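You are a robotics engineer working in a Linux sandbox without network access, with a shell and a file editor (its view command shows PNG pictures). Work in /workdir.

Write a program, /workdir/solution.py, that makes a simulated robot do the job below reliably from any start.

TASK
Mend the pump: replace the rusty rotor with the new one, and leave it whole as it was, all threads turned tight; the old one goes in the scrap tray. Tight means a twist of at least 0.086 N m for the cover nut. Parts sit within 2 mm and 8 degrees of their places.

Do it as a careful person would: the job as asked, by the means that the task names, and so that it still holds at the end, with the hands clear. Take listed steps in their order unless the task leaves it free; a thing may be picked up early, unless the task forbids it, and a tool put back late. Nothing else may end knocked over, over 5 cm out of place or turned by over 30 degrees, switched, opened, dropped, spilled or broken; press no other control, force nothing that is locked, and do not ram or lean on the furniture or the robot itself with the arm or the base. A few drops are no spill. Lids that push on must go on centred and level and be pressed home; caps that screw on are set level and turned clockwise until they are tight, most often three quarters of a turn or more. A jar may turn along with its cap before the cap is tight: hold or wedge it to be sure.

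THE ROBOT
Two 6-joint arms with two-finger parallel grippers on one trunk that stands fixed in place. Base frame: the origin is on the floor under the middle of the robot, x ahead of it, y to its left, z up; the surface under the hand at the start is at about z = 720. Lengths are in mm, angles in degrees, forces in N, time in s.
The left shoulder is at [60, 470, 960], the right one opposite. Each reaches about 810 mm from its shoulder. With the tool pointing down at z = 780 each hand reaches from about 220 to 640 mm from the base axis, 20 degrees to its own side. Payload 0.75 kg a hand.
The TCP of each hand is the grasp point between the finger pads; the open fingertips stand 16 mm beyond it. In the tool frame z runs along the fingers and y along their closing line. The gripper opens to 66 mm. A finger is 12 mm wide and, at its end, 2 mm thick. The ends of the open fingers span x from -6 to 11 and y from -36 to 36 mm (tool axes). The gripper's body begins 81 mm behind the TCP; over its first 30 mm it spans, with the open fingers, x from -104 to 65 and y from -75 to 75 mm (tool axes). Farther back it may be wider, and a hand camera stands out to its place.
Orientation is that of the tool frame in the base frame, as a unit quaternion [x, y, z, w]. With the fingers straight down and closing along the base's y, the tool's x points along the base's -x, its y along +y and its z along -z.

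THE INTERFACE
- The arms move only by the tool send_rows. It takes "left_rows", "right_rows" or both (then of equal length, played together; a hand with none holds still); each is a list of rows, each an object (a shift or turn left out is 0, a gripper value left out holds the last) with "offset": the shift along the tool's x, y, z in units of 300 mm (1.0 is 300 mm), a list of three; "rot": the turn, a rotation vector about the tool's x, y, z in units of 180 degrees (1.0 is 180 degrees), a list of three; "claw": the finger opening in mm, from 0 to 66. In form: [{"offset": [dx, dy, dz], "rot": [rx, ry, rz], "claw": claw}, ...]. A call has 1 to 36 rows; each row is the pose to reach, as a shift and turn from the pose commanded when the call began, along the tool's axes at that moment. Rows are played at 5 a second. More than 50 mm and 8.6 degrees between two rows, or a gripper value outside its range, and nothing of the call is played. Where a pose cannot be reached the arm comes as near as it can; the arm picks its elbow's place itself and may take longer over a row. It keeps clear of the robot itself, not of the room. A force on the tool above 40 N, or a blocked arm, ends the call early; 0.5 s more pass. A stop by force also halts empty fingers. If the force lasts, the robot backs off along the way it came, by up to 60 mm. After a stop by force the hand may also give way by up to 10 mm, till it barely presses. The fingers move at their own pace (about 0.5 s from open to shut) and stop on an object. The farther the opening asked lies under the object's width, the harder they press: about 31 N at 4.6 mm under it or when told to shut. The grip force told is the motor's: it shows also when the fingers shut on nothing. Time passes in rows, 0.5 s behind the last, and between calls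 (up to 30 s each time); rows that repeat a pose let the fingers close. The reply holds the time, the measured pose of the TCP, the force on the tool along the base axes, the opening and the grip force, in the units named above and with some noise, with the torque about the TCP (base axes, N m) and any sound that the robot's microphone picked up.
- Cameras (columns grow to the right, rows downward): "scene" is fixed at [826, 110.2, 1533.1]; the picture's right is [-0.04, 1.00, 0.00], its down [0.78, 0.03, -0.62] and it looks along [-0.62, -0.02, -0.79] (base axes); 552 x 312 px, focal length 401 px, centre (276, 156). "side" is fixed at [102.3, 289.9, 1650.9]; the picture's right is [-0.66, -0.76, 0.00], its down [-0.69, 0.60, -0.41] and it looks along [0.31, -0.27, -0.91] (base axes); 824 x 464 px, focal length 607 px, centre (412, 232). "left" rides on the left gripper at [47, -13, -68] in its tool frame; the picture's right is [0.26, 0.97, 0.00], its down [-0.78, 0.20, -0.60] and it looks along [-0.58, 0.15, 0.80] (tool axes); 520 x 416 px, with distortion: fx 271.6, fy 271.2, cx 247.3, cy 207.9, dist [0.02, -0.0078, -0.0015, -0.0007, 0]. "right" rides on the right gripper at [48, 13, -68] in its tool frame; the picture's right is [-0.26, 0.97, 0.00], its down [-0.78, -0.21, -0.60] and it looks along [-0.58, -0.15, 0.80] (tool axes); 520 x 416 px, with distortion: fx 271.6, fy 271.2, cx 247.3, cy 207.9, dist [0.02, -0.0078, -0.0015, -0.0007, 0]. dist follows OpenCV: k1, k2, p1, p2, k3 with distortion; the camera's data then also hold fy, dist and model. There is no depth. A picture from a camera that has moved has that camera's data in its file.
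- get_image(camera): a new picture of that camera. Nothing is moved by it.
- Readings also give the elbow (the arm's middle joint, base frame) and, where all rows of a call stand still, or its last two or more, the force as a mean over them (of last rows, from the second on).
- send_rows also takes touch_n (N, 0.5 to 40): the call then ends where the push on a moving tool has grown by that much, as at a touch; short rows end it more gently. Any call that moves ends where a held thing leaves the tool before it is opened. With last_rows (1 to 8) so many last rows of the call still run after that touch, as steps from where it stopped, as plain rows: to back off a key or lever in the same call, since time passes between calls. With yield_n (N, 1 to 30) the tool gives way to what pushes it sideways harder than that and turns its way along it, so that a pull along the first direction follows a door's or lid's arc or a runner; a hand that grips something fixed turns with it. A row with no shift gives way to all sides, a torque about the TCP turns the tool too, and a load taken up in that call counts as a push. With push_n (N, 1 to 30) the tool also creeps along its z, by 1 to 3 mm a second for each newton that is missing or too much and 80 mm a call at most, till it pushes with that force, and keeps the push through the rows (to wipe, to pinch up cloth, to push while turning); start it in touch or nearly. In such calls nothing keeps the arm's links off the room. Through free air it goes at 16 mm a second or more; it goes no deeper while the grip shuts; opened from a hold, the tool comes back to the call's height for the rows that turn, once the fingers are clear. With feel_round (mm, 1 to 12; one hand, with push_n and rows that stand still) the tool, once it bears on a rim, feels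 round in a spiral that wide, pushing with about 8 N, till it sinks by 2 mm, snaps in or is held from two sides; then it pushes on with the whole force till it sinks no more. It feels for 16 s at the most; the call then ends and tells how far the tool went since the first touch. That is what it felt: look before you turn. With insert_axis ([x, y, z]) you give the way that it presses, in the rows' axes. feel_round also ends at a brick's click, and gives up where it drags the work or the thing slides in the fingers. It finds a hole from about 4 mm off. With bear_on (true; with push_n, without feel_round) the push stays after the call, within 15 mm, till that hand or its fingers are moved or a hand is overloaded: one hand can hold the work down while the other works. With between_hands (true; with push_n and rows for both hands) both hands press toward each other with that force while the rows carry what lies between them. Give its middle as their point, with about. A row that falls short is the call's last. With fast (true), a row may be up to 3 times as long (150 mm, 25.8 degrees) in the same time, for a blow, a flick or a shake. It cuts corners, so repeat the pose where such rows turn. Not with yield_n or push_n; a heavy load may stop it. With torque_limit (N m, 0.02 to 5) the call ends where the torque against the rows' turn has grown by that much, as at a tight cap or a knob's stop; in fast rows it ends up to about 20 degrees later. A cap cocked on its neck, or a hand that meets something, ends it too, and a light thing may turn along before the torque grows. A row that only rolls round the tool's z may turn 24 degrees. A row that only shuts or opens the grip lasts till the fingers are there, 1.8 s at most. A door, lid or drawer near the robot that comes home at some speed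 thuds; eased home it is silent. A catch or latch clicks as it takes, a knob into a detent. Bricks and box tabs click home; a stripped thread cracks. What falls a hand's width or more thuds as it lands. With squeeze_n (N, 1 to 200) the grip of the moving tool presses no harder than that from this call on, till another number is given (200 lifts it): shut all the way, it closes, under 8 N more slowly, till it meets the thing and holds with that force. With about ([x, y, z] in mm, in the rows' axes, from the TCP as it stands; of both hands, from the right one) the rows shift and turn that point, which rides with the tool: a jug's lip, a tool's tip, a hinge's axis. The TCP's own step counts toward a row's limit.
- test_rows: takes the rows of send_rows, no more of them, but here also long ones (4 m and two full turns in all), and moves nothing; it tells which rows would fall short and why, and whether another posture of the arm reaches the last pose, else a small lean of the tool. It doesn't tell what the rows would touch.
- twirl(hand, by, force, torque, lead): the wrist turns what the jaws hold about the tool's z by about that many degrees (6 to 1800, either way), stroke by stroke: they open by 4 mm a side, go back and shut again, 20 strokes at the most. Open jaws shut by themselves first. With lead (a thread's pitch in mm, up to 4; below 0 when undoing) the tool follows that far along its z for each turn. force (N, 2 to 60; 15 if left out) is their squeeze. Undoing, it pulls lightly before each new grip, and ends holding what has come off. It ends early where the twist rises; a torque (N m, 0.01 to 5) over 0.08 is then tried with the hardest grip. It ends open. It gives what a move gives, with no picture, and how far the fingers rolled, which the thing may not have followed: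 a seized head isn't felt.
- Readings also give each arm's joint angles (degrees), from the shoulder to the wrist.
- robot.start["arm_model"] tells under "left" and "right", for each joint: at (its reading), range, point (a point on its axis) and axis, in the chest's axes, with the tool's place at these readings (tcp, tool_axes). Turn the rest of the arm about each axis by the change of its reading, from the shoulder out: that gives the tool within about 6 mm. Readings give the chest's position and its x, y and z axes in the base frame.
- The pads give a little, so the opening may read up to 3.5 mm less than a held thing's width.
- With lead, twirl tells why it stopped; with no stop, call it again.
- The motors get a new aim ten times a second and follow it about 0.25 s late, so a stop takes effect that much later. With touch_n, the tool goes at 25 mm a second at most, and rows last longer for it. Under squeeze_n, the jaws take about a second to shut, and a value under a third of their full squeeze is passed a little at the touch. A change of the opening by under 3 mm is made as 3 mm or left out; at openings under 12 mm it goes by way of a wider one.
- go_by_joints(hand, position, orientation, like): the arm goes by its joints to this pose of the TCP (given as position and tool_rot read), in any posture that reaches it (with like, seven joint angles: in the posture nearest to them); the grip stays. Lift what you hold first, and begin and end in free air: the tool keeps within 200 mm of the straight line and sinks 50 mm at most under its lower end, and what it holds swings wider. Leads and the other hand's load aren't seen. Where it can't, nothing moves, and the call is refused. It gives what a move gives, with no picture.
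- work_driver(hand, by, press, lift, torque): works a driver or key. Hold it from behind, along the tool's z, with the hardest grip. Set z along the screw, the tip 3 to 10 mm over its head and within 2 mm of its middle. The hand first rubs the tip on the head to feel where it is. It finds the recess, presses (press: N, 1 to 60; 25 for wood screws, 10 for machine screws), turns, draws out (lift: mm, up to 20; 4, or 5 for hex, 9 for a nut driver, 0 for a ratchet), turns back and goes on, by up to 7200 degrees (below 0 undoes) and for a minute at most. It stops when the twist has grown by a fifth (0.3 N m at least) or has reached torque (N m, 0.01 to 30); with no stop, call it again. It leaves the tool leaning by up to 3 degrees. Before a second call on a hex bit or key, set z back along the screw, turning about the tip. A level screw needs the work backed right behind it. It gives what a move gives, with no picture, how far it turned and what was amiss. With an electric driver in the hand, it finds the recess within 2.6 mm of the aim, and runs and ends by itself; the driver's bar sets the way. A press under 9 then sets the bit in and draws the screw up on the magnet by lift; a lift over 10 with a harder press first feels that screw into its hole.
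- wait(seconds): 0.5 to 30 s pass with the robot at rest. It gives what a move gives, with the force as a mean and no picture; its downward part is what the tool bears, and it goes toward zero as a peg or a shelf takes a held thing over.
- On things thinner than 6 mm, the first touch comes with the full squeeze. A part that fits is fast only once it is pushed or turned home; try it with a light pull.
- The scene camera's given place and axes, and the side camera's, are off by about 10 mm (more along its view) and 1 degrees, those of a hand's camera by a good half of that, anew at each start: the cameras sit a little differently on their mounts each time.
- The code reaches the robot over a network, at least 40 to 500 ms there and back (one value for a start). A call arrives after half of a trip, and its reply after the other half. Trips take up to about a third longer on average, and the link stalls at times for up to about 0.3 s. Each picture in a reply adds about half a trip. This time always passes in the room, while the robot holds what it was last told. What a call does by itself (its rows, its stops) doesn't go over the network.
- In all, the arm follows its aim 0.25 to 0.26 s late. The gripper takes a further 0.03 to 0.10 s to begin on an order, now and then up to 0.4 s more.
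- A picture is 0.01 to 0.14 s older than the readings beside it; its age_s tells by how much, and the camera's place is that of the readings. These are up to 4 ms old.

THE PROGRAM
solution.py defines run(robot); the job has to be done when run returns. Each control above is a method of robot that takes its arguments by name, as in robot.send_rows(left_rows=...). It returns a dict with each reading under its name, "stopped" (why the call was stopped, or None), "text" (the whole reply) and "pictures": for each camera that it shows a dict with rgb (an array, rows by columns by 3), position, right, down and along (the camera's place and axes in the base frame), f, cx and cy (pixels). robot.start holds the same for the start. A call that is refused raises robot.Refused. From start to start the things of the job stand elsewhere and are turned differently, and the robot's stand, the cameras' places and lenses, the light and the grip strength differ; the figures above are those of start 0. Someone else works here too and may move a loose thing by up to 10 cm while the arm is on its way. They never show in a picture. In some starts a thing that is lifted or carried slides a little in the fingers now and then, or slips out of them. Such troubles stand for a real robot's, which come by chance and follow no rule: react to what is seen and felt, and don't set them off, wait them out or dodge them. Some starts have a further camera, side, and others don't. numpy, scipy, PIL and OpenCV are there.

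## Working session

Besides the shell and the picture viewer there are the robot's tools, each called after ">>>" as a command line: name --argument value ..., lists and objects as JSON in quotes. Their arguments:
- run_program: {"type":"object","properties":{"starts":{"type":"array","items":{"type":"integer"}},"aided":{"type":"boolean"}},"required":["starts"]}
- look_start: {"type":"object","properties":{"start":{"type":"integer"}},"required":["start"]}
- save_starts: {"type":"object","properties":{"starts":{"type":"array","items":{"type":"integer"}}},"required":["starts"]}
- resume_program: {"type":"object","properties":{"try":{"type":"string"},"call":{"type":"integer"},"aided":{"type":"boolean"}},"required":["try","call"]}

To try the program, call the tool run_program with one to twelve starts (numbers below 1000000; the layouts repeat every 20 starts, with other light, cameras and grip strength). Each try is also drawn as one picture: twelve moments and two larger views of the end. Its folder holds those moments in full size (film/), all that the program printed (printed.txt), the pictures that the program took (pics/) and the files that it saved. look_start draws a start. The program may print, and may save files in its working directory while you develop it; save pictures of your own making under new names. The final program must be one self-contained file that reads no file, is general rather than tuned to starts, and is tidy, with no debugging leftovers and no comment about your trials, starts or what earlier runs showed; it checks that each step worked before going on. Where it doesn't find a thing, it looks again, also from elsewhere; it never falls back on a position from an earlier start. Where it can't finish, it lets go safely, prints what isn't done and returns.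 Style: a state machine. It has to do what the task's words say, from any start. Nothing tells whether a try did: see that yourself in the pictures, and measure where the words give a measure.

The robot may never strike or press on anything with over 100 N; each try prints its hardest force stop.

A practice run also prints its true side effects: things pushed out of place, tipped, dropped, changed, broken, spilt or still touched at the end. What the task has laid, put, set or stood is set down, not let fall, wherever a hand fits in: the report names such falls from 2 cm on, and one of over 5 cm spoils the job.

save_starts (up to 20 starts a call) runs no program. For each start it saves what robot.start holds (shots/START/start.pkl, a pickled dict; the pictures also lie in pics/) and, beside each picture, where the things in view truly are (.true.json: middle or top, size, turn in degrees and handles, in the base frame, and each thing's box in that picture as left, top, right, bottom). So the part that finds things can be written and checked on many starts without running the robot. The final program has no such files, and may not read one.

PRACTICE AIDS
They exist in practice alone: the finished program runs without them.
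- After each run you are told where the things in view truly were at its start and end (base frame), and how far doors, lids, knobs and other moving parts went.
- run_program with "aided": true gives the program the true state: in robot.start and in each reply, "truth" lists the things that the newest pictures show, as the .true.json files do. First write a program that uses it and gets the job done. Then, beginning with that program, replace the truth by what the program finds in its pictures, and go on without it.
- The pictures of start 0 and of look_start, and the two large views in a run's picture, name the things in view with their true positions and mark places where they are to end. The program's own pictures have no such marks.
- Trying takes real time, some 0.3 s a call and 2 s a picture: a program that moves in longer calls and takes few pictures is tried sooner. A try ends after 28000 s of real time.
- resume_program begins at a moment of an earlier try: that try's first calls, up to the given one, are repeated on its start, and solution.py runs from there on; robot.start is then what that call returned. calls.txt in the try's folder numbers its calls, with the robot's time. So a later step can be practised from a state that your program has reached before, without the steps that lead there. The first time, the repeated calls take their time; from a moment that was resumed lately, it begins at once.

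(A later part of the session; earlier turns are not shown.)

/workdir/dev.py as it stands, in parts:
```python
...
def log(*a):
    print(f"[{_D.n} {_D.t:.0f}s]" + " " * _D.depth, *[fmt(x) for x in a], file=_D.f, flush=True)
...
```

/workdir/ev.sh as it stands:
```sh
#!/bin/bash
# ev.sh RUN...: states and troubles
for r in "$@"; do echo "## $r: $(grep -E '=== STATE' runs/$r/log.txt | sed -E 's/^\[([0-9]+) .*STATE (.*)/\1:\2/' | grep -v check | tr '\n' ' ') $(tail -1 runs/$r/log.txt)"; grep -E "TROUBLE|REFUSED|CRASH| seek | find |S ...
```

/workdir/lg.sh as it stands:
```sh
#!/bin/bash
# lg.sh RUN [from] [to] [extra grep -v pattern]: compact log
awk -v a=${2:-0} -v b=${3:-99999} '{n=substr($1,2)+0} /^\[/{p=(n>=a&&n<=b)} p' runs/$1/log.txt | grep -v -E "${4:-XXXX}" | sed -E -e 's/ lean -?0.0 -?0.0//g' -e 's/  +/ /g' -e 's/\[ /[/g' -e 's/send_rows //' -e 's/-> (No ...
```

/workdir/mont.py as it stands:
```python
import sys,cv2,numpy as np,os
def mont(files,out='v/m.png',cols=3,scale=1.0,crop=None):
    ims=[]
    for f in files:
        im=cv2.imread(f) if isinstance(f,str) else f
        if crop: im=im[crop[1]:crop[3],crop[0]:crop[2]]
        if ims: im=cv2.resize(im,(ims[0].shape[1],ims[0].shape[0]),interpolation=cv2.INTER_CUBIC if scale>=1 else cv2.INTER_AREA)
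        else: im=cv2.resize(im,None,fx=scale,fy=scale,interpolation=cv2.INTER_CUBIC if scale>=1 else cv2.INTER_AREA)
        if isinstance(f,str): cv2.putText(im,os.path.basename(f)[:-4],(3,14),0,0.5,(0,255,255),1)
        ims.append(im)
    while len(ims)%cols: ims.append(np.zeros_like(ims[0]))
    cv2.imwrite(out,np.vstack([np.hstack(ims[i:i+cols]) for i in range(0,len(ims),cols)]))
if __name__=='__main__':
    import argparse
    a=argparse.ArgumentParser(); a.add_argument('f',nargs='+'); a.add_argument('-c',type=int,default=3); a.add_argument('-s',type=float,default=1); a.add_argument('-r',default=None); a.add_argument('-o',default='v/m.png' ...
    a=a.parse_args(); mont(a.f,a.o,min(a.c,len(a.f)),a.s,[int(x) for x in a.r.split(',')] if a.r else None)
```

>>> run_program --starts '[180,181,182,183,184,185,186,187,188,189,190,191]' --aided true

```text
start 180: the program ran to its end; ended at 1116 s after 671 calls; force stops 0; side effects: none; picture: runs/053_start180/film.png
truly, at the start (base frame, mm): rotor middle [467.0, -18.0, 751.0], turned -99.0 degrees; pump cover middle [370.0, 70.0, 786.0], turned -90.0 degrees; cover nut middle [370.0, 118.0, 788.0], turned -90.0 degrees; cover nut middle [370.0, 22.0, 788.0], turned -90.0 degrees; rusty rotor middle [370.0, 70.0, 781.0], turned -90.0 degrees; scrap top [410.0, 240.0, 724.0], turned -90.0 degrees; kitchen roll middle [620.0, 270.0, 835.0], turned 90.0 degrees; scrap tray middle [410.0, 240.0, 735.0], turned -90.0 degrees; rotor rest middle [440.0, -100.0, 731.0], turned -90.0 degrees; oil can middle [820.0, 270.0, 813.0], turned 160.0 degrees; leaflet middle [634.0, -12.0, 853.0], turned -90.0 degrees
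truly, at the end (base frame, mm): rotor middle [370.0, 70.0, 781.0], turned -89.0 degrees; pump cover middle [370.0, 70.0, 786.0], turned -90.0 degrees; cover nut middle [370.0, 118.0, 788.0], turned 150.0 degrees; cover nut middle [370.0, 22.0, 788.0], turned 150.0 degrees; rusty rotor middle [412.0, 244.0, 755.0], turned -136.0 degrees; scrap top [410.0, 240.0, 724.0], turned -90.0 degrees; folded blue shorts middle [329.0, -412.0, 744.0], turned -89.0 degrees; folded blue shorts middle [333.0, -408.0, 728.0], turned -91.0 degrees; scrap tray middle [410.0, 240.0, 735.0], turned -90.0 degrees; kitchen roll middle [620.0, 270.0, 835.0], turned 90.0 degrees; rotor rest middle [440.0, -100.0, 731.0], turned -90.0 degrees
A nut is turned to 0.21 N m.
A nut is turned to 0.23 N m.
The pump is mended.

start 181: the program ran to its end; ended at 1350 s after 761 calls; force stops 0; side effects: none; picture: runs/053_start181/film.png
truly, at the start (base frame, mm): rotor middle [383.0, -211.0, 751.0], turned 112.0 degrees; pump cover middle [320.0, 20.0, 786.0], turned -90.0 degrees; cover nut middle [320.0, 68.0, 788.0], turned -90.0 degrees; cover nut middle [320.0, -28.0, 788.0], turned -90.0 degrees; rusty rotor middle [320.0, 20.0, 781.0], turned -90.0 degrees; scrap top [360.0, 190.0, 724.0], turned -90.0 degrees; scrap tray middle [360.0, 190.0, 735.0], turned -90.0 degrees; kitchen roll middle [570.0, 220.0, 835.0], turned 90.0 degrees; rotor rest middle [426.0, -181.0, 731.0], turned -129.0 degrees; leaflet middle [584.0, -62.0, 853.0], turned -90.0 degrees; folded blue shorts middle [279.0, -462.0, 744.0], turned -89.0 degrees; folded blue shorts middle [283.0, -458.0, 728.0], turned -91.0 degrees
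truly, at the end (base frame, mm): rotor middle [320.0, 20.0, 781.0], turned 91.0 degrees; pump cover middle [320.0, 20.0, 786.0], turned -90.0 degrees; cover nut middle [320.0, 68.0, 788.0], turned -149.0 degrees; cover nut middle [320.0, -28.0, 788.0], turned 149.0 degrees; rusty rotor middle [362.0, 195.0, 755.0], turned -135.0 degrees; scrap top [360.0, 190.0, 724.0], turned -90.0 degrees; folded blue shorts middle [279.0, -462.0, 744.0], turned -89.0 degrees; folded blue shorts middle [283.0, -458.0, 728.0], turned -91.0 degrees; scrap tray middle [360.0, 190.0, 735.0], turned -90.0 degrees; kitchen roll middle [570.0, 220.0, 835.0], turned 90.0 degrees; rotor rest middle [426.0, -181.0, 731.0], turned -129.0 degrees; wooden stool middle [698.0, -508.0, 930.0], turned 90.0 degrees
Setback in put_cover_on: the cover is no longer where it was
Setback in put_cover_on: the right hand can't reach that far
A nut is turned to 0.17 N m.
A nut is turned to 0.20 N m.
The pump is mended.

start 182: the program ran to its end; ended at 1111 s after 553 calls; force stops 0; side effects: none; picture: runs/053_start182/film.png
truly, at the start (base frame, mm): rotor middle [328.0, -213.0, 751.0], turned 35.0 degrees; pump cover middle [370.0, 20.0, 786.0], turned -90.0 degrees; cover nut middle [370.0, 68.0, 788.0], turned -90.0 degrees; cover nut middle [370.0, -28.0, 788.0], turned -90.0 degrees; rusty rotor middle [370.0, 20.0, 781.0], turned -90.0 degrees; scrap top [410.0, 190.0, 724.0], turned -90.0 degrees; rotor rest middle [318.0, -172.0, 731.0], turned -115.0 degrees; scrap tray middle [410.0, 190.0, 735.0], turned -90.0 degrees; leaflet middle [634.0, -62.0, 853.0], turned -90.0 degrees; folded blue shorts middle [329.0, -462.0, 744.0], turned -89.0 degrees;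 folded blue shorts middle [333.0, -458.0, 728.0], turned -91.0 degrees; kitchen roll middle [620.0, 220.0, 835.0], turned 90.0 degrees
truly, at the end (base frame, mm): outer rotor ring middle [370.0, 23.0, 767.0], turned -91.0 degrees; rotor middle [377.0, 23.0, 788.0], turned 167.0 degrees; pump cover middle [430.0, -121.0, 732.0], turned 46.0 degrees; cover nut middle [278.0, 115.0, 725.0], turned -30.0 degrees; cover nut middle [287.0, -84.0, 725.0], turned 59.0 degrees; rusty rotor middle [412.0, 194.0, 755.0], turned -135.0 degrees; scrap top [410.0, 190.0, 724.0], turned -90.0 degrees; folded blue shorts middle [329.0, -462.0, 744.0], turned -89.0 degrees; folded blue shorts middle [333.0, -458.0, 728.0], turned -91.0 degrees; rotor rest middle [318.0, -172.0, 731.0], turned -115.0 degrees; scrap tray middle [410.0, 190.0, 735.0], turned -90.0 degrees; kitchen roll middle [620.0, 220.0, 835.0], turned 90.0 degrees
Setback in scrap_old_rotor: the rusty rotor slipped out of the fingers
Setback in fit_new_rotor: the new rotor doesn't sit right
Stopped, as the new rotor is nowhere to be seen. Not done: fit new rotor, put cover on, put nut on

start 183: the program ran to its end; ended at 1384 s after 752 calls; force stops 0; side effects: none; picture: runs/053_start183/film.png
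truly, at the start (base frame, mm): rotor middle [425.0, -210.0, 751.0], turned 125.0 degrees; pump cover middle [420.0, 20.0, 786.0], turned -90.0 degrees; cover nut middle [420.0, 68.0, 788.0], turned -90.0 degrees; cover nut middle [420.0, -28.0, 788.0], turned -90.0 degrees; rusty rotor middle [420.0, 20.0, 781.0], turned -90.0 degrees; scrap top [460.0, 190.0, 724.0], turned -90.0 degrees; rotor rest middle [490.0, -150.0, 731.0], turned -90.0 degrees; folded blue shorts middle [379.0, -462.0, 744.0], turned -89.0 degrees; folded blue shorts middle [383.0, -458.0, 728.0], turned -91.0 degrees; leaflet middle [684.0, -62.0, 853.0], turned -90.0 degrees; scrap tray middle [460.0, 190.0, 735.0], turned -90.0 degrees
truly, at the end (base frame, mm): rotor middle [420.0, 20.0, 781.0], turned -180.0 degrees; pump cover middle [420.0, 20.0, 786.0], turned -90.0 degrees; cover nut middle [420.0, 68.0, 788.0], turned 31.0 degrees; cover nut middle [420.0, -28.0, 788.0], turned -152.0 degrees; rusty rotor middle [462.0, 194.0, 755.0], turned 46.0 degrees; scrap top [460.0, 190.0, 724.0], turned -90.0 degrees; folded blue shorts middle [379.0, -462.0, 744.0], turned -89.0 degrees; folded blue shorts middle [383.0, -458.0, 728.0], turned -91.0 degrees; scrap tray middle [460.0, 190.0, 735.0], turned -90.0 degrees; rotor rest middle [490.0, -150.0, 731.0], turned -90.0 degrees; kitchen roll middle [670.0, 220.0, 835.0], turned 90.0 degrees
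Setback in put_nut_on: the nut is no longer where it was
A nut is turned to 0.20 N m.
A nut is turned to 0.22 N m.
The pump is mended.

start 184: the program ran to its end; ended at 1447 s after 689 calls; force stops 0; side effects: none; picture: runs/053_start184/film.png
truly, at the start (base frame, mm): rotor middle [414.0, -134.0, 751.0], turned 167.0 degrees; pump cover middle [320.0, 20.0, 786.0], turned -90.0 degrees; cover nut middle [320.0, 68.0, 788.0], turned -90.0 degrees; cover nut middle [320.0, -28.0, 788.0], turned -90.0 degrees; rusty rotor middle [320.0, 20.0, 781.0], turned -90.0 degrees; scrap top [320.0, 168.0, 724.0], turned 177.0 degrees; scrap tray middle [320.0, 168.0, 735.0], turned 177.0 degrees; rotor rest middle [393.0, -193.0, 731.0], turned -74.0 degrees; kitchen roll middle [570.0, 220.0, 835.0], turned 90.0 degrees; leaflet middle [584.0, -62.0, 853.0], turned -90.0 degrees
truly, at the end (base frame, mm): rotor middle [320.0, 20.0, 781.0], turned 180.0 degrees; pump cover middle [320.0, 20.0, 786.0], turned -90.0 degrees; cover nut middle [320.0, 68.0, 788.0], turned 151.0 degrees; cover nut middle [320.0, -28.0, 788.0], turned 149.0 degrees; rusty rotor middle [316.0, 168.0, 755.0], turned -136.0 degrees; scrap top [320.0, 168.0, 724.0], turned 177.0 degrees; folded blue shorts middle [279.0, -462.0, 744.0], turned -89.0 degrees; folded blue shorts middle [284.0, -458.0, 728.0], turned -91.0 degrees; scrap tray middle [320.0, 168.0, 735.0], turned 177.0 degrees; rotor rest middle [393.0, -193.0, 731.0], turned -74.0 degrees; kitchen roll middle [570.0, 220.0, 835.0], turned 90.0 degrees
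A nut is turned to 0.20 N m.
A nut is turned to 0.17 N m.
The pump is mended.

start 185: the program ran to its end; ended at 1373 s after 735 calls; force stops 0; side effects: none; picture: runs/053_start185/film.png
truly, at the start (base frame, mm): rotor middle [448.0, -197.0, 751.0], turned 102.0 degrees; pump cover middle [320.0, 20.0, 786.0], turned -90.0 degrees; cover nut middle [320.0, 68.0, 788.0], turned -90.0 degrees; cover nut middle [320.0, -28.0, 788.0], turned -90.0 degrees; rusty rotor middle [320.0, 20.0, 781.0], turned -90.0 degrees; scrap top [360.0, 190.0, 724.0], turned -90.0 degrees; rotor rest middle [390.0, -150.0, 731.0], turned -90.0 degrees; leaflet middle [584.0, -62.0, 853.0], turned -90.0 degrees; scrap tray middle [360.0, 190.0, 735.0], turned -90.0 degrees; kitchen roll middle [570.0, 220.0, 835.0], turned 90.0 degrees; folded blue shorts middle [279.0, -462.0, 744.0], turned -89.0 degrees; folded blue shorts middle [283.0, -458.0, 728.0], turned -91.0 degrees
truly, at the end (base frame, mm): rotor middle [320.0, 20.0, 781.0], turned 91.0 degrees; pump cover middle [320.0, 20.0, 786.0], turned -90.0 degrees; cover nut middle [320.0, 68.0, 788.0], turned -150.0 degrees; cover nut middle [320.0, -28.0, 788.0], turned 150.0 degrees; rusty rotor middle [363.0, 194.0, 755.0], turned -136.0 degrees; scrap top [360.0, 190.0, 724.0], turned -90.0 degrees; folded blue shorts middle [279.0, -462.0, 744.0], turned -89.0 degrees; folded blue shorts middle [283.0, -458.0, 728.0], turned -91.0 degrees; scrap tray middle [360.0, 190.0, 735.0], turned -90.0 degrees; kitchen roll middle [570.0, 220.0, 835.0], turned 90.0 degrees; rotor rest middle [390.0, -150.0, 731.0], turned -90.0 degrees
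A nut is turned to 0.21 N m.
A nut is turned to 0.20 N m.
The pump is mended.

start 186: the program ran to its end; ended at 1173 s after 694 calls; force stops 0; side effects: none; picture: runs/053_start186/film.png
truly, at the start (base frame, mm): rotor middle [361.0, -128.0, 751.0], turned -91.0 degrees; pump cover middle [420.0, 20.0, 786.0], turned -90.0 degrees; cover nut middle [420.0, 68.0, 788.0], turned -90.0 degrees; cover nut middle [420.0, -28.0, 788.0], turned -90.0 degrees; rusty rotor middle [420.0, 20.0, 781.0], turned -90.0 degrees; scrap top [460.0, 190.0, 724.0], turned -90.0 degrees; scrap tray middle [460.0, 190.0, 735.0], turned -90.0 degrees; rotor rest middle [405.0, -152.0, 731.0], turned -78.0 degrees; kitchen roll middle [670.0, 220.0, 835.0], turned 90.0 degrees; folded blue shorts middle [379.0, -462.0, 744.0], turned -89.0 degrees; leaflet middle [684.0, -62.0, 853.0], turned -90.0 degrees; folded blue shorts middle [383.0, -458.0, 728.0], turned -91.0 degrees
truly, at the end (base frame, mm): rotor middle [420.0, 20.0, 781.0], turned -90.0 degrees; pump cover middle [420.0, 21.0, 786.0], turned -90.0 degrees; cover nut middle [420.0, 68.0, 788.0], turned 151.0 degrees; cover nut middle [420.0, -28.0, 788.0], turned 150.0 degrees; rusty rotor middle [462.0, 194.0, 755.0], turned -135.0 degrees; scrap top [460.0, 190.0, 724.0], turned -90.0 degrees; folded blue shorts middle [379.0, -462.0, 744.0], turned -89.0 degrees; folded blue shorts middle [383.0, -458.0, 728.0], turned -91.0 degrees; scrap tray middle [460.0, 190.0, 735.0], turned -90.0 degrees; rotor rest middle [405.0, -152.0, 731.0], turned -78.0 degrees; kitchen roll middle [670.0, 220.0, 835.0], turned 90.0 degrees
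A nut is turned to 0.19 N m.
A nut is turned to 0.18 N m.
The pump is mended.

start 187: the program ran to its end; ended at 1241 s after 677 calls; force stops 0; side effects: none; picture: runs/053_start187/film.png
truly, at the start (base frame, mm): rotor middle [453.0, 103.0, 751.0], turned -145.0 degrees; pump cover middle [370.0, 120.0, 786.0], turned -90.0 degrees; cover nut middle [370.0, 168.0, 788.0], turned -90.0 degrees; cover nut middle [370.0, 72.0, 788.0], turned -90.0 degrees; rusty rotor middle [370.0, 120.0, 781.0], turned -90.0 degrees; scrap top [410.0, 290.0, 724.0], turned -90.0 degrees; rotor rest middle [467.0, 61.0, 731.0], turned -91.0 degrees; scrap tray middle [410.0, 290.0, 735.0], turned -90.0 degrees; leaflet middle [647.0, 37.0, 853.0], turned -91.0 degrees; kitchen roll middle [620.0, 320.0, 835.0], turned 90.0 degrees; folded blue shorts middle [329.0, -362.0, 744.0], turned -89.0 degrees; folded blue shorts middle [333.0, -358.0, 728.0], turned -91.0 degrees
truly, at the end (base frame, mm): rotor middle [370.0, 120.0, 781.0], turned 0.0 degrees; pump cover middle [370.0, 120.0, 786.0], turned -90.0 degrees; cover nut middle [370.0, 168.0, 788.0], turned 150.0 degrees; cover nut middle [370.0, 72.0, 788.0], turned 147.0 degrees; rusty rotor middle [412.0, 294.0, 755.0], turned -134.0 degrees; scrap top [410.0, 290.0, 724.0], turned -90.0 degrees; folded blue shorts middle [329.0, -362.0, 744.0], turned -89.0 degrees; folded blue shorts middle [333.0, -358.0, 728.0], turned -91.0 degrees; scrap tray middle [410.0, 290.0, 735.0], turned -90.0 degrees; kitchen roll middle [620.0, 320.0, 835.0], turned 90.0 degrees
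A nut is turned to 0.18 N m.
A nut is turned to 0.20 N m.
The pump is mended.

start 188: the program ran to its end; ended at 1172 s after 668 calls; force stops 0; side effects: none; picture: runs/053_start188/film.png
truly, at the start (base frame, mm): rotor middle [454.0, 4.0, 751.0], turned -5.0 degrees; pump cover middle [370.0, 120.0, 786.0], turned -90.0 degrees; cover nut middle [370.0, 168.0, 788.0], turned -90.0 degrees; cover nut middle [370.0, 72.0, 788.0], turned -90.0 degrees; rusty rotor middle [370.0, 120.0, 781.0], turned -90.0 degrees; scrap top [410.0, 290.0, 724.0], turned -90.0 degrees; scrap tray middle [410.0, 290.0, 735.0], turned -90.0 degrees; rotor rest middle [440.0, -50.0, 731.0], turned -90.0 degrees; kitchen roll middle [620.0, 320.0, 835.0], turned 90.0 degrees; leaflet middle [634.0, 38.0, 853.0], turned -90.0 degrees; folded blue shorts middle [329.0, -362.0, 744.0], turned -89.0 degrees; folded blue shorts middle [333.0, -358.0, 728.0], turned -91.0 degrees
truly, at the end (base frame, mm): rotor middle [370.0, 120.0, 781.0], turned 1.0 degrees; pump cover middle [370.0, 120.0, 786.0], turned -90.0 degrees; cover nut middle [370.0, 168.0, 788.0], turned 149.0 degrees; cover nut middle [370.0, 72.0, 788.0], turned 149.0 degrees; rusty rotor middle [413.0, 295.0, 755.0], turned -135.0 degrees; scrap top [410.0, 290.0, 724.0], turned -90.0 degrees; folded blue shorts middle [329.0, -362.0, 744.0], turned -89.0 degrees; folded blue shorts middle [333.0, -358.0, 728.0], turned -91.0 degrees; scrap tray middle [410.0, 290.0, 735.0], turned -90.0 degrees; kitchen roll middle [620.0, 320.0, 835.0], turned 90.0 degrees
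A nut is turned to 0.23 N m.
A nut is turned to 0.22 N m.
The pump is mended.

start 189: the program ran to its end; ended at 1138 s after 690 calls; force stops 0; side effects: none; picture: runs/053_start189/film.png
truly, at the start (base frame, mm): rotor middle [448.0, -33.0, 751.0], turned 47.0 degrees; pump cover middle [320.0, 20.0, 786.0], turned -90.0 degrees; cover nut middle [320.0, 68.0, 788.0], turned -90.0 degrees; cover nut middle [320.0, -28.0, 788.0], turned -90.0 degrees; rusty rotor middle [320.0, 20.0, 781.0], turned -90.0 degrees; scrap top [360.0, 190.0, 724.0], turned -90.0 degrees; rotor rest middle [390.0, -150.0, 731.0], turned -90.0 degrees; scrap tray middle [360.0, 190.0, 735.0], turned -90.0 degrees; kitchen roll middle [570.0, 220.0, 835.0], turned 90.0 degrees; leaflet middle [584.0, -62.0, 853.0], turned -90.0 degrees; folded blue shorts middle [279.0, -462.0, 744.0], turned -89.0 degrees; folded blue shorts middle [284.0, -458.0, 728.0], turned -91.0 degrees
truly, at the end (base frame, mm): rotor middle [320.0, 20.0, 781.0], turned 180.0 degrees; pump cover middle [320.0, 20.0, 786.0], turned -90.0 degrees; cover nut middle [320.0, 68.0, 788.0], turned -150.0 degrees; cover nut middle [320.0, -28.0, 788.0], turned 148.0 degrees; rusty rotor middle [363.0, 194.0, 755.0], turned -136.0 degrees; scrap top [360.0, 190.0, 724.0], turned -90.0 degrees; folded blue shorts middle [279.0, -462.0, 744.0], turned -89.0 degrees; folded blue shorts middle [284.0, -458.0, 728.0], turned -91.0 degrees; scrap tray middle [360.0, 190.0, 735.0], turned -90.0 degrees; kitchen roll middle [570.0, 220.0, 835.0], turned 90.0 degrees; rotor rest middle [390.0, -150.0, 731.0], turned -90.0 degrees
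A nut is turned to 0.21 N m.
A nut is turned to 0.22 N m.
The pump is mended.

start 190: the program ran to its end; ended at 1388 s after 721 calls; force stops 0; side effects: none; picture: runs/053_start190/film.png
truly, at the start (base frame, mm): rotor middle [425.0, -41.0, 751.0], turned 122.0 degrees; pump cover middle [320.0, 70.0, 786.0], turned -90.0 degrees; cover nut middle [320.0, 118.0, 788.0], turned -90.0 degrees; cover nut middle [320.0, 22.0, 788.0], turned -90.0 degrees; rusty rotor middle [320.0, 70.0, 781.0], turned -90.0 degrees; scrap top [360.0, 240.0, 724.0], turned -90.0 degrees; rotor rest middle [390.0, -100.0, 731.0], turned -90.0 degrees; leaflet middle [584.0, -12.0, 853.0], turned -90.0 degrees; kitchen roll middle [570.0, 270.0, 835.0], turned 90.0 degrees; scrap tray middle [360.0, 240.0, 735.0], turned -90.0 degrees; folded blue shorts middle [279.0, -412.0, 744.0], turned -89.0 degrees; folded blue shorts middle [283.0, -408.0, 728.0], turned -91.0 degrees
truly, at the end (base frame, mm): rotor middle [320.0, 70.0, 781.0], turned 92.0 degrees; pump cover middle [320.0, 70.0, 786.0], turned -90.0 degrees; cover nut middle [320.0, 118.0, 788.0], turned -148.0 degrees; cover nut middle [320.0, 22.0, 788.0], turned 147.0 degrees; rusty rotor middle [362.0, 244.0, 755.0], turned -136.0 degrees; scrap top [360.0, 240.0, 724.0], turned -90.0 degrees; folded blue shorts middle [279.0, -412.0, 744.0], turned -89.0 degrees; folded blue shorts middle [283.0, -408.0, 728.0], turned -91.0 degrees; scrap tray middle [360.0, 240.0, 735.0], turned -90.0 degrees; kitchen roll middle [570.0, 270.0, 835.0], turned 90.0 degrees; rotor rest middle [390.0, -100.0, 731.0], turned -90.0 degrees; wooden stool middle [698.0, -458.0, 930.0], turned 90.0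 degrees
A nut is turned to 0.20 N m.
A nut is turned to 0.23 N m.
The pump is mended.

start 191: the program ran to its end; ended at 1233 s after 700 calls; force stops 0; side effects: none; picture: runs/053_start191/film.png
truly, at the start (base frame, mm): rotor middle [422.0, -232.0, 751.0], turned 103.0 degrees; pump cover middle [370.0, -30.0, 786.0], turned -90.0 degrees; cover nut middle [370.0, 18.0, 788.0], turned -90.0 degrees; cover nut middle [370.0, -78.0, 788.0], turned -90.0 degrees; rusty rotor middle [370.0, -30.0, 781.0], turned -90.0 degrees; scrap top [410.0, 140.0, 724.0], turned -90.0 degrees; rotor rest middle [378.0, -234.0, 731.0], turned -86.0 degrees; scrap tray middle [410.0, 140.0, 735.0], turned -90.0 degrees; leaflet middle [634.0, -112.0, 853.0], turned -90.0 degrees; kitchen roll middle [620.0, 170.0, 835.0], turned 90.0 degrees
truly, at the end (base frame, mm): rotor middle [370.0, -30.0, 781.0], turned 91.0 degrees; pump cover middle [370.0, -30.0, 786.0], turned -89.0 degrees; cover nut middle [370.0, 18.0, 788.0], turned 150.0 degrees; cover nut middle [370.0, -78.0, 788.0], turned 149.0 degrees; rusty rotor middle [412.0, 142.0, 755.0], turned -43.0 degrees; scrap top [410.0, 140.0, 724.0], turned -90.0 degrees; folded blue shorts middle [329.0, -512.0, 744.0], turned -89.0 degrees; folded blue shorts middle [333.0, -508.0, 728.0], turned -91.0 degrees; rotor rest middle [378.0, -234.0, 731.0], turned -86.0 degrees; scrap tray middle [410.0, 140.0, 735.0], turned -90.0 degrees
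A nut is turned to 0.19 N m.
A nut is turned to 0.19 N m.
The pump is mended.
```

```bash
cd /workdir; W=150 ./ev.sh 053_start182 053_start181 | grep -v "seek Job" | cut -c1-400; n=$(grep -E "STATE fit_new" runs/053_start182/log.txt | head -1 | sed -E 's/^\[([0-9]+).*/\1/'); W=170 ./lg.sh 053_start182 $((n+22)) $((n+75)) 'sight new|merit|props|sight_loose|  \. |sight_held' | awk '/STATE check/{exit} {print}' | tail -62
```

```text
## 053_start182: 0:survey 57:take_nut_off 162:take_nut_off 270:take_cover_off 318:scrap_old_rotor 333:recover 351:clear_away 391:scrap_old_rotor 425:fit_new_rotor 482:recover 551:finish  [553 1111s] END real 1645.30 cpu 547.10
[49 78s] find Job scrap tray  upright=True -> True
[49 78s] find Job new rotor  upright=True -> True
[333 554s] correct left <1.8 -0.3 109.4 yaw -15 lean 0.2 -0.1 v> TROUBLE the rusty rotor slipped out of the fingers
[343 567s] find Job rusty rotor  -> True
[351 605s] find Job rusty rotor  25 -> True
[482 823s] leave_seated Job right <0.0 0.0 30.0 yaw 179 lean 0.0 0.0> TROUBLE the new rotor doesn't sit right
[492 834s] find Job new rotor  -> False
[500 872s] find Job new rotor  -> True
[508 911s] find Job new rotor  25 -> False
[516 921s] find Job new rotor  -> True
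[524 960s] find Job new rotor  25 -> False
[535 994s] find Job new rotor  -> False
[543 1034s] find Job new rotor  -> False
[551 1073s] find Job new rotor  -> False
## 053_start181: 0:survey 57:take_nut_off 164:take_nut_off 268:take_cover_off 312:scrap_old_rotor 354:fit_new_rotor 399:put_cover_on 405:recover 424:put_cover_on 439:recover 453:clear_away 475:put_cover_on 529:put_nut_on 648:put_nut_on 759:finish  [761 1350s] END real 1546.14 cpu 115.45
[49 80s] find Job scrap tray  upright=True -> True
[49 80s] find Job new rotor  upright=True -> True
[405 684s] reach_for Job right cover <0.0 2.3 26.6 yaw 90 lean -0.0 -0.0 v> TROUBLE the cover is no longer where it was
[416 699s] find Job cover  -> True
[424 730s] find Job cover  25 -> True
[439 772s] move right <0.3 0.2 137.0 yaw -134 lean 9.5 9.8 v> 12 None TROUBLE the right hand can't reach that far
[452 780s] posefit [view452] 94 0.72 <-0.9 -0.6 45.5 yaw 179 lean 0.6 0.2> new rotor [0.06 0.1 -0.22 -0.08 -0.15 -0.19]
[452 780s] sight new rotor [view452] [0.70 0.30 2.50 0.50 4 1.50] [12 8 5 3 2 2] array(3, 3) [<-1.0 -0.5 45.3 yaw 178 lean 0.4 0.1> <-1.0 -0.5 38.3 yaw 178 lean 0.4 0.1> 
[452 780s] settle right <-1.1 -0.6 99.1 yaw -168 lean 1.0 0.2 v> 0.50 2 at <-1.4 -1.0 98.1 yaw -167 lean 1.6 0.5 v> press -3.04
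[453 782s] correct right <-1.1 -0.6 95.1 yaw -168 lean 1.0 0.2 v> 0.00 at <-1.4 -0.3 94.9 yaw -168 lean 1.4 0.4 v> press 0.03
[454 783s] correct right <-1.1 -0.6 91.9 yaw -168 lean 1.0 0.2 v> 0.00 at <-1.1 0.1 94.6 yaw -168 lean 1.5 0.6 v> press -0.26
[455 784s] correct right <-1.1 -0.6 91.6 yaw -168 lean 1.0 0.2 v> 0.00 at <2.3 1.3 91.6 yaw -168 lean 0.7 -0.1 v> press 0.18
[456 786s] correct right <-1.1 -0.6 90.1 yaw -168 lean 1.0 0.2 v> 0.00 at <1.4 0.2 91.9 yaw -168 lean 0.9 0.2 v> press -0.77
[457 786s] correct right <-1.1 -0.6 90.4 yaw -168 lean 1.0 0.2 v> 0.00 at <-1.4 -1.0 92.8 yaw -167 lean 1.2 0.7 v> press -0.46
[458 788s] correct right <-1.1 -0.6 89.8 yaw -168 lean 1.0 0.2 v> 0.00 at <-1.1 -0.4 92.1 yaw -167 lean 1.5 0.3 v> press 0.23
[459 789s] correct right <-1.1 -0.6 89.1 yaw -168 lean 1.0 0.2 v> 0.25 at <-0.3 -0.4 91.5 yaw -168 lean 1.3 0.2 v> press 0.48
[459 789s] lower right <-1.1 -0.6 78.6 yaw -168 lean 1.0 0.2 v> at <-0.3 -0.4 91.5 yaw -168 lean 1.3 0.2 v> press 0.48
[460 789s] TRUTH rotor [0. -1. 73.] y-176.0 t13
[460 789s] fit [view460] 145 0.91 [0.24 -0.04 0.25 0.02 -0.06 -0.05]
[460 789s] posefit [view460] 38 0.33 <0.7 0.1 39.3 yaw -157 lean 2.6 0.5> new rotor [-0.1 0.05 -0.14 -0.12 -2.43 0.21]
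[460 789s] sight new rotor [view460] [0.70 0.30 2.50 0.50 4 1.50] [12 8 5 3 2 2] array(3, 3) [<0.8 0.2 39.2 yaw 178 lean 0.2 -0.1> <0.8 0.2 32.2 yaw 178 lean 0.2 -0.1> <0
[461 793s] wiggle right 1.00 2.50 at <0.4 -0.2 91.0 yaw -168 lean 1.1 0.1 v> press 0.39
[462 794s] correct right <-1.1 -0.6 89.5 yaw -168 lean 1.0 0.2 v> 0.00 at <0.1 -0.5 91.2 yaw -168 lean 1.1 0.2 v> press 0.46
[463 795s] correct right <-1.1 -0.6 89.7 yaw -168 lean 1.0 0.2 v> 0.25 at <-0.1 -0.5 91.2 yaw -167 lean 1.1 0.3 v> press 0.71
[463 795s] lower right <-1.1 -0.6 78.6 yaw -168 lean 1.0 0.2 v> at <-0.1 -0.5 91.2 yaw -167 lean 1.1 0.3 v> press 0.71
[464 795s] TRUTH rotor [0. -1. 73.] y-178.0 t13
[464 795s] fit [view464] 144 0.91 [0.1 -0.17 0.03 -0.01 -0. 0.01]
[464 795s] posefit [view464] 42 0.39 <1.4 -0.0 38.6 yaw -172 lean 2.2 0.4> new rotor [0.41 0.08 0.04 0.1 -2.19 -1.05]
[464 795s] sight new rotor [view464] [0.70 0.30 2.50 0.50 4 1.50] [12 8 5 3 2 2] array(3, 3) [<1.0 -0.0 38.6 yaw 179 lean 0.1 0.0> <1.0 -0.0 31.6 yaw 179 lean 0.1 0.0> <1
[465 800s] wiggle right 1.60 4.00 at <-3.2 -1.0 90.8 yaw -168 lean 1.4 0.8 v> press 0.63
[466 801s] correct right <-1.1 -0.6 89.3 yaw -168 lean 1.0 0.2 v> 0.00 at <-1.6 -0.4 90.2 yaw -167 lean 1.2 0.5 v> press 0.75
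[467 802s] correct right <-1.1 -0.6 87.2 yaw -168 lean 1.0 0.2 v> 0.25 at <-1.1 -0.5 89.7 yaw -167 lean 1.1 0.5 v> press 0.93
[467 802s] lower right <-1.1 -0.6 78.6 yaw -168 lean 1.0 0.2 v> at <-1.1 -0.5 89.7 yaw -167 lean 1.1 0.5 v> press 0.93
[468 802s] TRUTH rotor [0. 0. 73.] y-177.0 t13
[468 802s] fit [view468] 141 0.88 [-0.06 0.19 -0.03 0.05 0.02 -0.03]
[468 802s] posefit [view468] 39 0.35 <-0.1 0.1 38.9 yaw -157 lean 3.3 1.1> new rotor [0.03 0.04 -1.82 -0.13 -3.33 0.94]
[468 802s] sight new rotor [view468] [0.70 0.30 2.50 0.50 4 1.50] [12 8 5 3 2 2] array(3, 3) [<-0.1 0.1 37.1 yaw 179 lean 0.1 0.2> <-0.1 0.1 30.1 yaw 179 lean 0.1 0.2> <-
[469 806s] wiggle right 2.20 5.50 at <0.7 -0.5 87.7 yaw -168 lean 1.2 0.4 v> press 0.53
[470 808s] correct right <-1.1 -0.6 86.2 yaw -168 lean 1.0 0.2 v> 0.00 at <0.9 -0.4 87.5 yaw -168 lean 1.2 0.3 v> press 0.54
[471 809s] correct right <-1.1 -0.6 86.0 yaw -168 lean 1.0 0.2 v> 0.25 at <0.9 -0.1 87.2 yaw -167 lean 1.0 0.2 v> press 0.96
[471 809s] lower right <-1.1 -0.6 78.6 yaw -168 lean 1.0 0.2 v> at <0.9 -0.1 87.2 yaw -167 lean 1.0 0.2 v> press 0.96
[472 809s] TRUTH rotor [2. 0. 72.] y-178.0 t18
[472 809s] fit [view472] 139 0.92 [0.19 -0.19 -0.23 -0.03 -0.03 0. ]
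[472 809s] posefit [view472] 42 0.38 <2.5 0.6 35.0 yaw -166 lean 3.4 1.1> new rotor [0.34 -0.15 -0.63 -0.33 -3.6 0.59]
[472 809s] sight new rotor [view472] [0.70 0.30 2.50 0.50 4 1.50] [12 8 5 3 2 2] array(3, 3) [<2.2 0.4 34.4 yaw 179 lean -0.1 -0.0> <2.2 0.4 27.4 yaw 179 lean -0.1 -0.0> 
[473 813s] wiggle right 1.60 4.00 at <-2.7 -1.0 85.4 yaw -168 lean 1.5 0.7 v> press 0.89
[474 814s] correct right <-1.1 -0.6 83.9 yaw -168 lean 1.0 0.2 v> 0.00 at <-2.4 -0.8 85.1 yaw -167 lean 1.4 0.7 v> press 0.97
[475 815s] correct right <-1.1 -0.6 83.6 yaw -168 lean 1.0 0.2 v> 0.25 at <-0.5 -0.3 83.3 yaw -167 lean 1.1 0.5 v> press 1.00
[476 816s] correct right <-1.1 -0.6 80.3 yaw -168 lean 1.0 0.2 v> 0.00 at <0.2 -0.1 82.4 yaw -167 lean 1.1 0.4 v> press 1.03
[477 817s] correct right <-1.1 -0.6 80.9 yaw -168 lean 1.0 0.2 v> 0.25 at <0.5 -0.4 81.9 yaw -168 lean 1.1 0.4 v> press 1.36
[477 817s] lower right <-1.1 -0.6 78.6 yaw -168 lean 1.0 0.2 v> at <0.5 -0.4 81.9 yaw -168 lean 1.1 0.4 v> press 1.36
[478 817s] TRUTH rotor [4. 0. 71.] y-180.0 t22
[478 817s] fit [view478] 138 0.93 [-0.12 -0. -0.1 -0.01 -0.01 0. ]
[478 817s] posefit [view478] 26 0.30 <1.3 0.2 29.9 yaw -165 lean -0.2 0.1> new rotor [-0.11 -0.08 -0.67 -0.02 0.18 -0.2 ]
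[478 817s] sight new rotor [view478] [0.70 0.30 2.50 0.50 4 1.50] [12 8 5 3 2 2] array(3, 3) [<1.4 0.1 29.2 yaw 179 lean 0.0 0.2> <1.4 0.1 22.2 yaw 179 lean 0.0 0.2> <1.4
[478 817s] insert right <0.0 0.0 30.0 yaw 179> 14 2.50 2.50 -> None
[479 819s] relax right 0.50 at <0.4 -0.4 81.9 yaw -168 lean 1.2 0.4 v> press -0.67
[481 823s] move right <0.3 0.2 121.7 yaw -168 lean 1.2 0.4 v> 4 at <-1.0 0.3 118.6 yaw -168 lean 1.6 0.5 v> press -2.81
[481 823s] let_go right -> None
[482 823s] TRUTH rotor [7. 3. 68.] y167.0 t29
[482 823s] fit [view482] 168 0.90 [-0.3 0.28 0.21 0.05 0.07 0. ]
[482 823s] posefit [view482] 46 0.31 <-0.1 -0.0 30.0 yaw 175 lean 0.5 0.5> new rotor [-0.05 -0.01 -0.02 -0.54 0.47 -3.11]
[482 823s] sight new rotor [view482] [0.50 0.50 1 1.50 1.50 4] [8 5 3 2 2] -> False
[482 823s] leave_seated right <0.0 0.0 30.0 yaw 179> TROUBLE the new rotor doesn't sit right
[482 823s] fit_new_rotor TROUBLE the new rotor doesn't sit right
[482 823s] === STATE recover
[484 826s] move right <-0.9 1.0 130.0 yaw -168 lean 1.6 0.3 v> 8 at <-2.5 0.4 124.7 yaw -167 lean 1.9 0.4 v> press -2.52
[484 826s] recover -> check
```

```bash
cd /workdir && W=170 ./lg.sh 053_start182 425 452 'sight new|merit|props|sight_loose|sight_held' | grep -v -E "  \. .*w (2[67]|6[56])|  fit" | sed -E 's/\[\[.*\]\]//' | tail -44; W=170 ./lg.sh 053_start182 452 460 | grep -E " \. "; python show.py 053_start182 448 450 452 460 478 482 >/dev/null
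```

```text
[437 756s] fit [view437] 0 0.00 [0. 0. 0. 0. 0. 0.]
[437 756s] posefit [view437] 101 0.60 <-41.9 -231.9 -0.1 yaw 35> new rotor [0.08 0.08 0. 0.03 0.01 -0.72]
[437 756s] sight new rotor [view437] [4 4 0.10 0.10 0.10 8] -> True
[437 756s] reach_for right new rotor <2.2 0.6 51.6 yaw 15 v> -> None
[438 758s] . right [326.5, -205.1, 769.5] F [3.4, 3.7, -2.4] T [-0.11, 0.1, 0.04] w 27.00 0.00
[438 758s] correct right <-40.4 -230.2 51.5 yaw 50 v> at <-41.8 -229.5 49.2 yaw 50 lean 0.7 -0.2 v> press -2.24
[439 759s] . right [326.8, -205.8, 769.9] F [2.6, 1.4, -3.6] T [0.07, -0.1, 0.01] w 27.00 0.10
[439 759s] correct right <-40.4 -230.2 51.5 yaw 50 v> at <-41.4 -230.1 49.6 yaw 50 lean 0.7 -0.2 v> press -2.51
[440 760s] . right [327.3, -206.9, 771.2] F [3.0, 2.6, -4.3] T [0.06, -0.11, 0.02] w 27.00 0.10
[440 760s] correct right <-40.4 -230.2 51.5 yaw 50 v> at <-41.0 -231.2 50.9 yaw 50 lean 0.7 -0.2 v> press -2.54
[441 762s] . right [327.9, -206.8, 771.8] F [3.6, 2.6, -2.2] T [-0.03, 0.08, -0.01] w 27.00 0.10
[441 762s] correct right <-40.4 -230.2 51.5 yaw 50 v> at <-40.4 -231.2 51.5 yaw 50 lean 0.5 -0.1 v> press -2.52
[442 762s] . right [327.1, -205.7, 772.2] F [2.9, 1.9, -3.1] T [-0.11, 0.09, 0.01] w 27.00 0.00
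[442 762s] correct right <-40.4 -230.2 51.5 yaw 50 v> at <-41.2 -230.1 51.8 yaw 50 lean 0.3 0.0 v> press -2.47
[442 762s] settle right <-40.4 -230.2 51.5 yaw 50 v> 0.80 1.40 at <-41.2 -230.1 51.8 yaw 50 lean 0.3 0.0 v> press -2.47
[443 764s] . right [327.1, -204.5, 772.4] F [1.9, 1.8, 0.0] T [-0.1, 0.06, 0.01] w 13.30 23.00
[443 764s] grip right new rotor <2.2 0.6 51.6 yaw 15 v> -> None
[444 766s] . right [325.3, -206.1, 786.4] F [0.1, -0.3, -3.8] T [0.03, -0.09, 0.02] w 13.30 22.80
[444 766s] move right <-41.1 -228.9 72.1 yaw 50 lean 0.3 -0.4 v> 3 at <-43.2 -230.1 66.1 yaw 50 lean 1.0 -0.1 v> press -2.80
[445 766s] TRUTH rotor [-45. -232. 45.] y36.0 t0
[445 766s] fit [view445] 0 0.00 [0. 0. 0. 0. 0. 0.]
[445 766s] posefit [view445] 85 0.64 <-45.2 -232.2 13.3 yaw 35 lean 1.7 1.1> new rotor [-0.63 -0.14 0.73 -0.29 1.31 -0.4 ]
[445 766s] sight new rotor [view445] [0.70 0.30 2.50 0.50 4 1.50] [12 8 5 3 2 2] array(3, 3) [<-45.7 -232.5 14.0 yaw 35 lean 0.7 0.3> <-45.7 -232.5 7.0 yaw 35 lean 0.7 0.
[445 766s] take right new rotor <2.2 0.6 51.6 yaw 15 v> -> None
[446 769s] . right [324.1, -207.9, 854.2] F [-0.3, -0.1, -6.4] T [0.14, -0.09, -0.01] w 13.30 23.40
[446 769s] move right <-43.2 -230.1 139.1 yaw 50 lean 1.0 -0.1 v> 12 None at <-45.1 -231.0 134.0 yaw 50 lean 1.5 0.2 v> press -2.48
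[447 771s] . right [325.3, -206.8, 856.7] F [0.2, -0.4, -4.4] T [0.06, -0.07, -0.03] w 13.30 23.20
[447 771s] roll right 89.42 at <-44.0 -230.0 136.6 yaw 139 lean 1.5 0.2 v> press -2.41
[448 776s] . right [367.1, 22.6, 853.9] F [-5.5, -11.3, -1.3] T [0.11, -0.1, -0.03] w 13.30 23.40
[448 776s] move right <-0.9 -0.5 139.1 yaw -167 lean 1.3 0.5 v> 12 None at <-0.2 -2.4 133.3 yaw -167 lean 1.8 0.7 v> press -0.32
[449 777s] . right [366.4, 24.4, 830.1] F [1.2, 2.3, 0.3] T [-0.08, 0.09, -0.03] w 13.30 22.70
[449 777s] move right <-0.9 -0.5 114.9 yaw -167 lean 1.3 0.5 v> 12 None at <-0.8 -0.6 109.5 yaw -167 lean 1.8 0.8 v> press -0.91
[449 777s] travel right <-0.9 -0.5 114.9 yaw -167 lean 1.3 0.5 v> -> None
[450 777s] TRUTH rotor [1. -1. 89.] y179.0 t2
[450 777s] fit [view450] 159 0.91 [0.11 -0.3 0. -0.02 -0.01 -0.02]
[450 777s] posefit [view450] 90 0.69 <-0.5 -0.7 56.7 yaw 179 lean 0.7 0.4> new rotor [-0.21 0.02 -0.06 -0.14 -0.19 -0.54]
[450 777s] sight new rotor [view450] [0.70 0.30 2.50 0.50 4 1.50] [12 8 5 3 2 2] array(3, 3) [<-0.3 -0.6 56.6 yaw 179 lean 0.5 0.3> <-0.3 -0.6 49.6 yaw 179 lean 0.5 0.3> 
[451 780s] . right [365.9, 24.2, 818.7] F [7.5, 11.6, -2.0] T [-0.11, 0.09, 0.01] w 13.30 22.80
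[451 780s] move right <-0.9 -0.6 102.8 yaw -167 lean 1.2 0.3 v> 2 at <-1.2 -1.1 98.1 yaw -168 lean 1.6 0.5 v> press -3.04
[452 780s] TRUTH rotor [0. -1. 77.] y179.0 t2
[452 780s] fit [view452] 140 0.87 [-0.24 0.1 0.08 0.03 0.03 0.02]
[452 780s] posefit [view452] 94 0.72 <-0.9 -0.6 45.5 yaw 179 lean 0.6 0.2> new rotor [0.06 0.1 -0.22 -0.08 -0.15 -0.19]
[452 780s] sight new rotor [view452] [0.70 0.30 2.50 0.50 4 1.50] [12 8 5 3 2 2] array(3, 3) [<-1.0 -0.5 45.3 yaw 178 lean 0.4 0.1> <-1.0 -0.5 38.3 yaw 178 lean 0.4 0.1> 
[452 780s] settle right <-1.1 -0.6 99.1 yaw -168 lean 1.0 0.2 v> 0.50 2 at <-1.4 -1.0 98.1 yaw -167 lean 1.6 0.5 v> press -3.04
[453 782s] . right [365.9, 24.9, 815.5] F [-3.6, -7.8, 4.1] T [0.14, -0.05, 0.03] w 13.30 23.20
[454 783s] . right [366.2, 25.3, 815.2] F [1.3, 1.3, 6.6] T [-0.22, 0.11, -0.04] w 13.30 23.20
[455 784s] . right [369.5, 26.6, 812.3] F [9.7, 12.1, 11.6] T [-0.2, 0.07, 0.02] w 13.30 22.80
[456 786s] . right [368.7, 25.5, 812.5] F [11.0, 13.3, 7.3] T [-0.07, -0.04, 0.03] w 13.30 22.90
[457 786s] . right [365.9, 24.3, 813.4] F [0.8, -1.9, 5.3] T [0.16, -0.24, 0.04] w 13.30 22.80
[458 788s] . right [366.2, 24.8, 812.7] F [3.3, 5.6, 11.7] T [-0.29, 0.07, 0.01] w 13.30 23.10
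[459 789s] . right [367.0, 24.8, 812.1] F [1.0, 1.3, 11.2] T [0.08, -0.05, 0.05] w 13.30 23.40
```

View /workdir/v/m.png

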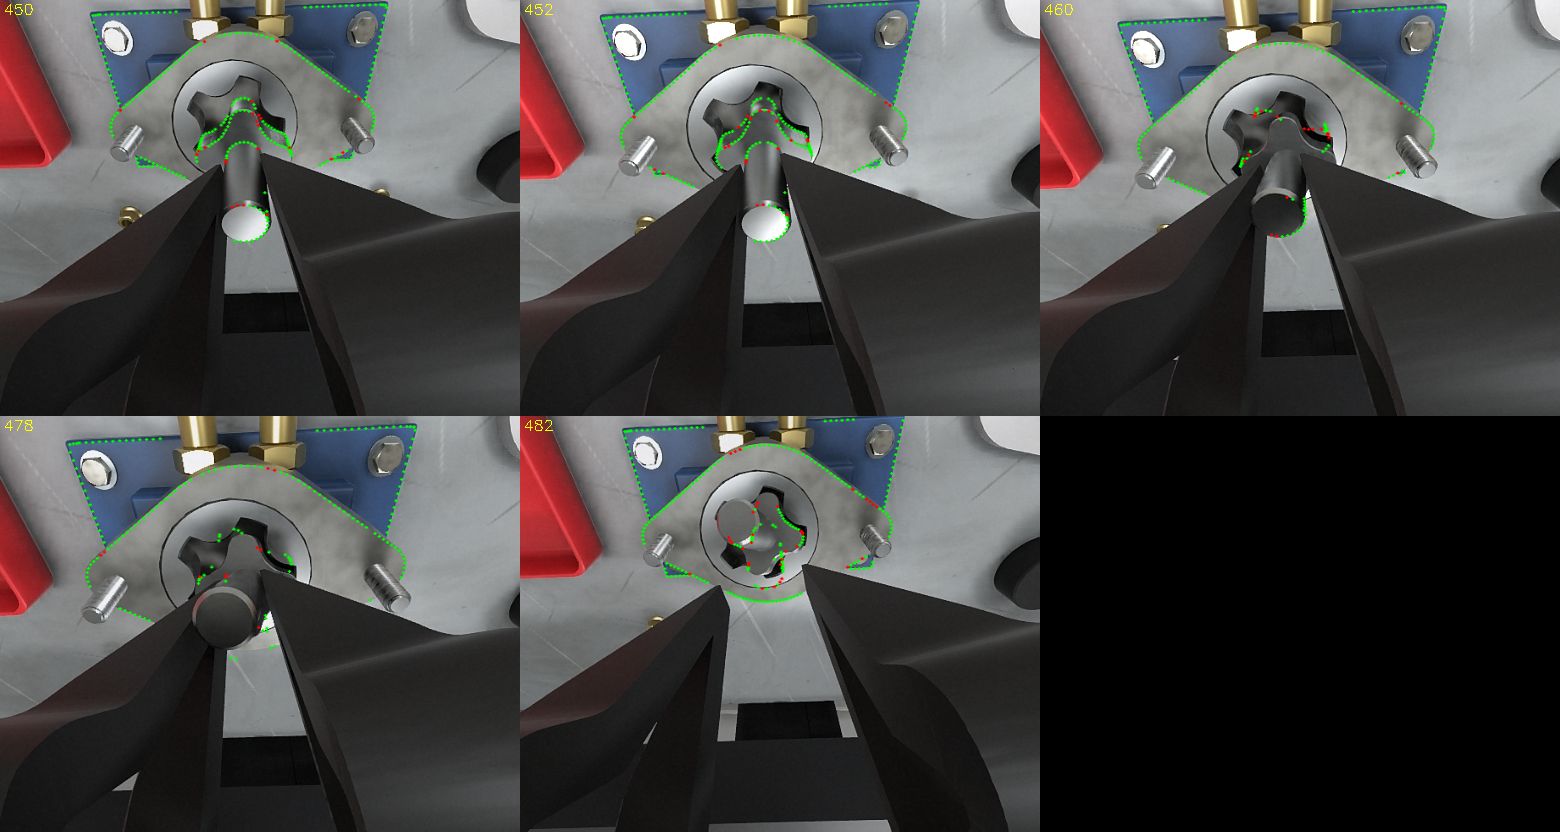

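```bash
cd /workdir && cat > t69.py <<'E'
import re,glob,sys
from collections import Counter
C=Counter()
for f in sorted(glob.glob('runs/03[0-9]*/log.txt')+glob.glob('runs/04[0-4]*/log.txt')+glob.glob('runs/053*/log.txt')):
    L=open(f).read().split('\n'); seq=[]; tilt={}; on=False
    for l in L:
        if 'STATE' in l: seq=[]; on=False
        if 'TRUTH' in l:
            for nm,t in re.findall(r'(?:TRUTH|;) ((?:pump cover|rotor|cover nut)) \[[^\]]*\] y\S+ t(\d+)',l): tilt[nm]=int(t)
        if re.search(r' lower (left|right)',l): on=True
        m=re.search(r'posefit \[view\d+\] (\d+) (\S+) <.*> (new rotor|cover|nut) ',l)
        if m and on: name=m[3]; seq.append((float(m[2]),tilt.get({'new rotor':'rotor','cover':'pump cover','nut':'cover nut'}[name]))); on=False
        if re.search(r' insert Job',l) and seq:
            C[name,len(seq)]+=1
            if min(s for s,_ in seq)<0.45 or (name!='nut' and max(t or 0 for _,t in seq)>5) or 'TROUBLE' in l: print(f.split('/')[1],l[:5],name,seq,'TROUBLE' in l)
            seq=[]
print(sorted(C.items()))
E
python t69.py
```

```text
030_start110 [379  new rotor [(0.43, 6), (0.62, 1)] False
031_start117 [454  cover [(0.44, 4), (0.38, 1), (0.34, 2), (0.37, 1), (0.4, 1), (0.3, 1)] True
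031_start120 [449  cover [(0.92, 0), (0.92, 1), (0.94, 4), (0.92, 4), (0.95, 1), (0.93, 2)] True
031_start120 [557  cover [(0.87, 0), (0.87, 1), (0.89, 3), (0.44, 5), (0.45, 4), (0.49, 4)] True
031_start121 [604  nut [(0.25, 0)] False
036_start124 [511  new rotor [(0.69, 102), (0.67, 0), (0.65, 0)] False
036_start138 [473  new rotor [(0.5, 101), (0.51, 1), (0.6, 1)] False
037_start141 [517  new rotor [(0.68, 101), (0.69, 2), (0.63, 1)] False
040_start149 [399  new rotor [(0.41, 3), (0.52, 8), (0.45, 9), (0.48, 10)] False
043_start154 [484  new rotor [(0.61, 101), (0.64, 1), (0.7, 1)] False
044_start165 [394  new rotor [(0.41, 6), (0.53, 3), (0.41, 2)] False
053_start182 [478  new rotor [(0.33, 13), (0.39, 13), (0.35, 13), (0.38, 18), (0.3, 22)] False
[(('cover', 1), 78), (('cover', 2), 1), (('cover', 4), 1), (('cover', 5), 1), (('cover', 6), 3), (('new rotor', 1), 75), (('new rotor', 2), 5), (('new rotor', 3), 7), (('new rotor', 4), 1), (('new rotor', 5), 1), (('nut', 1), 162)]
```

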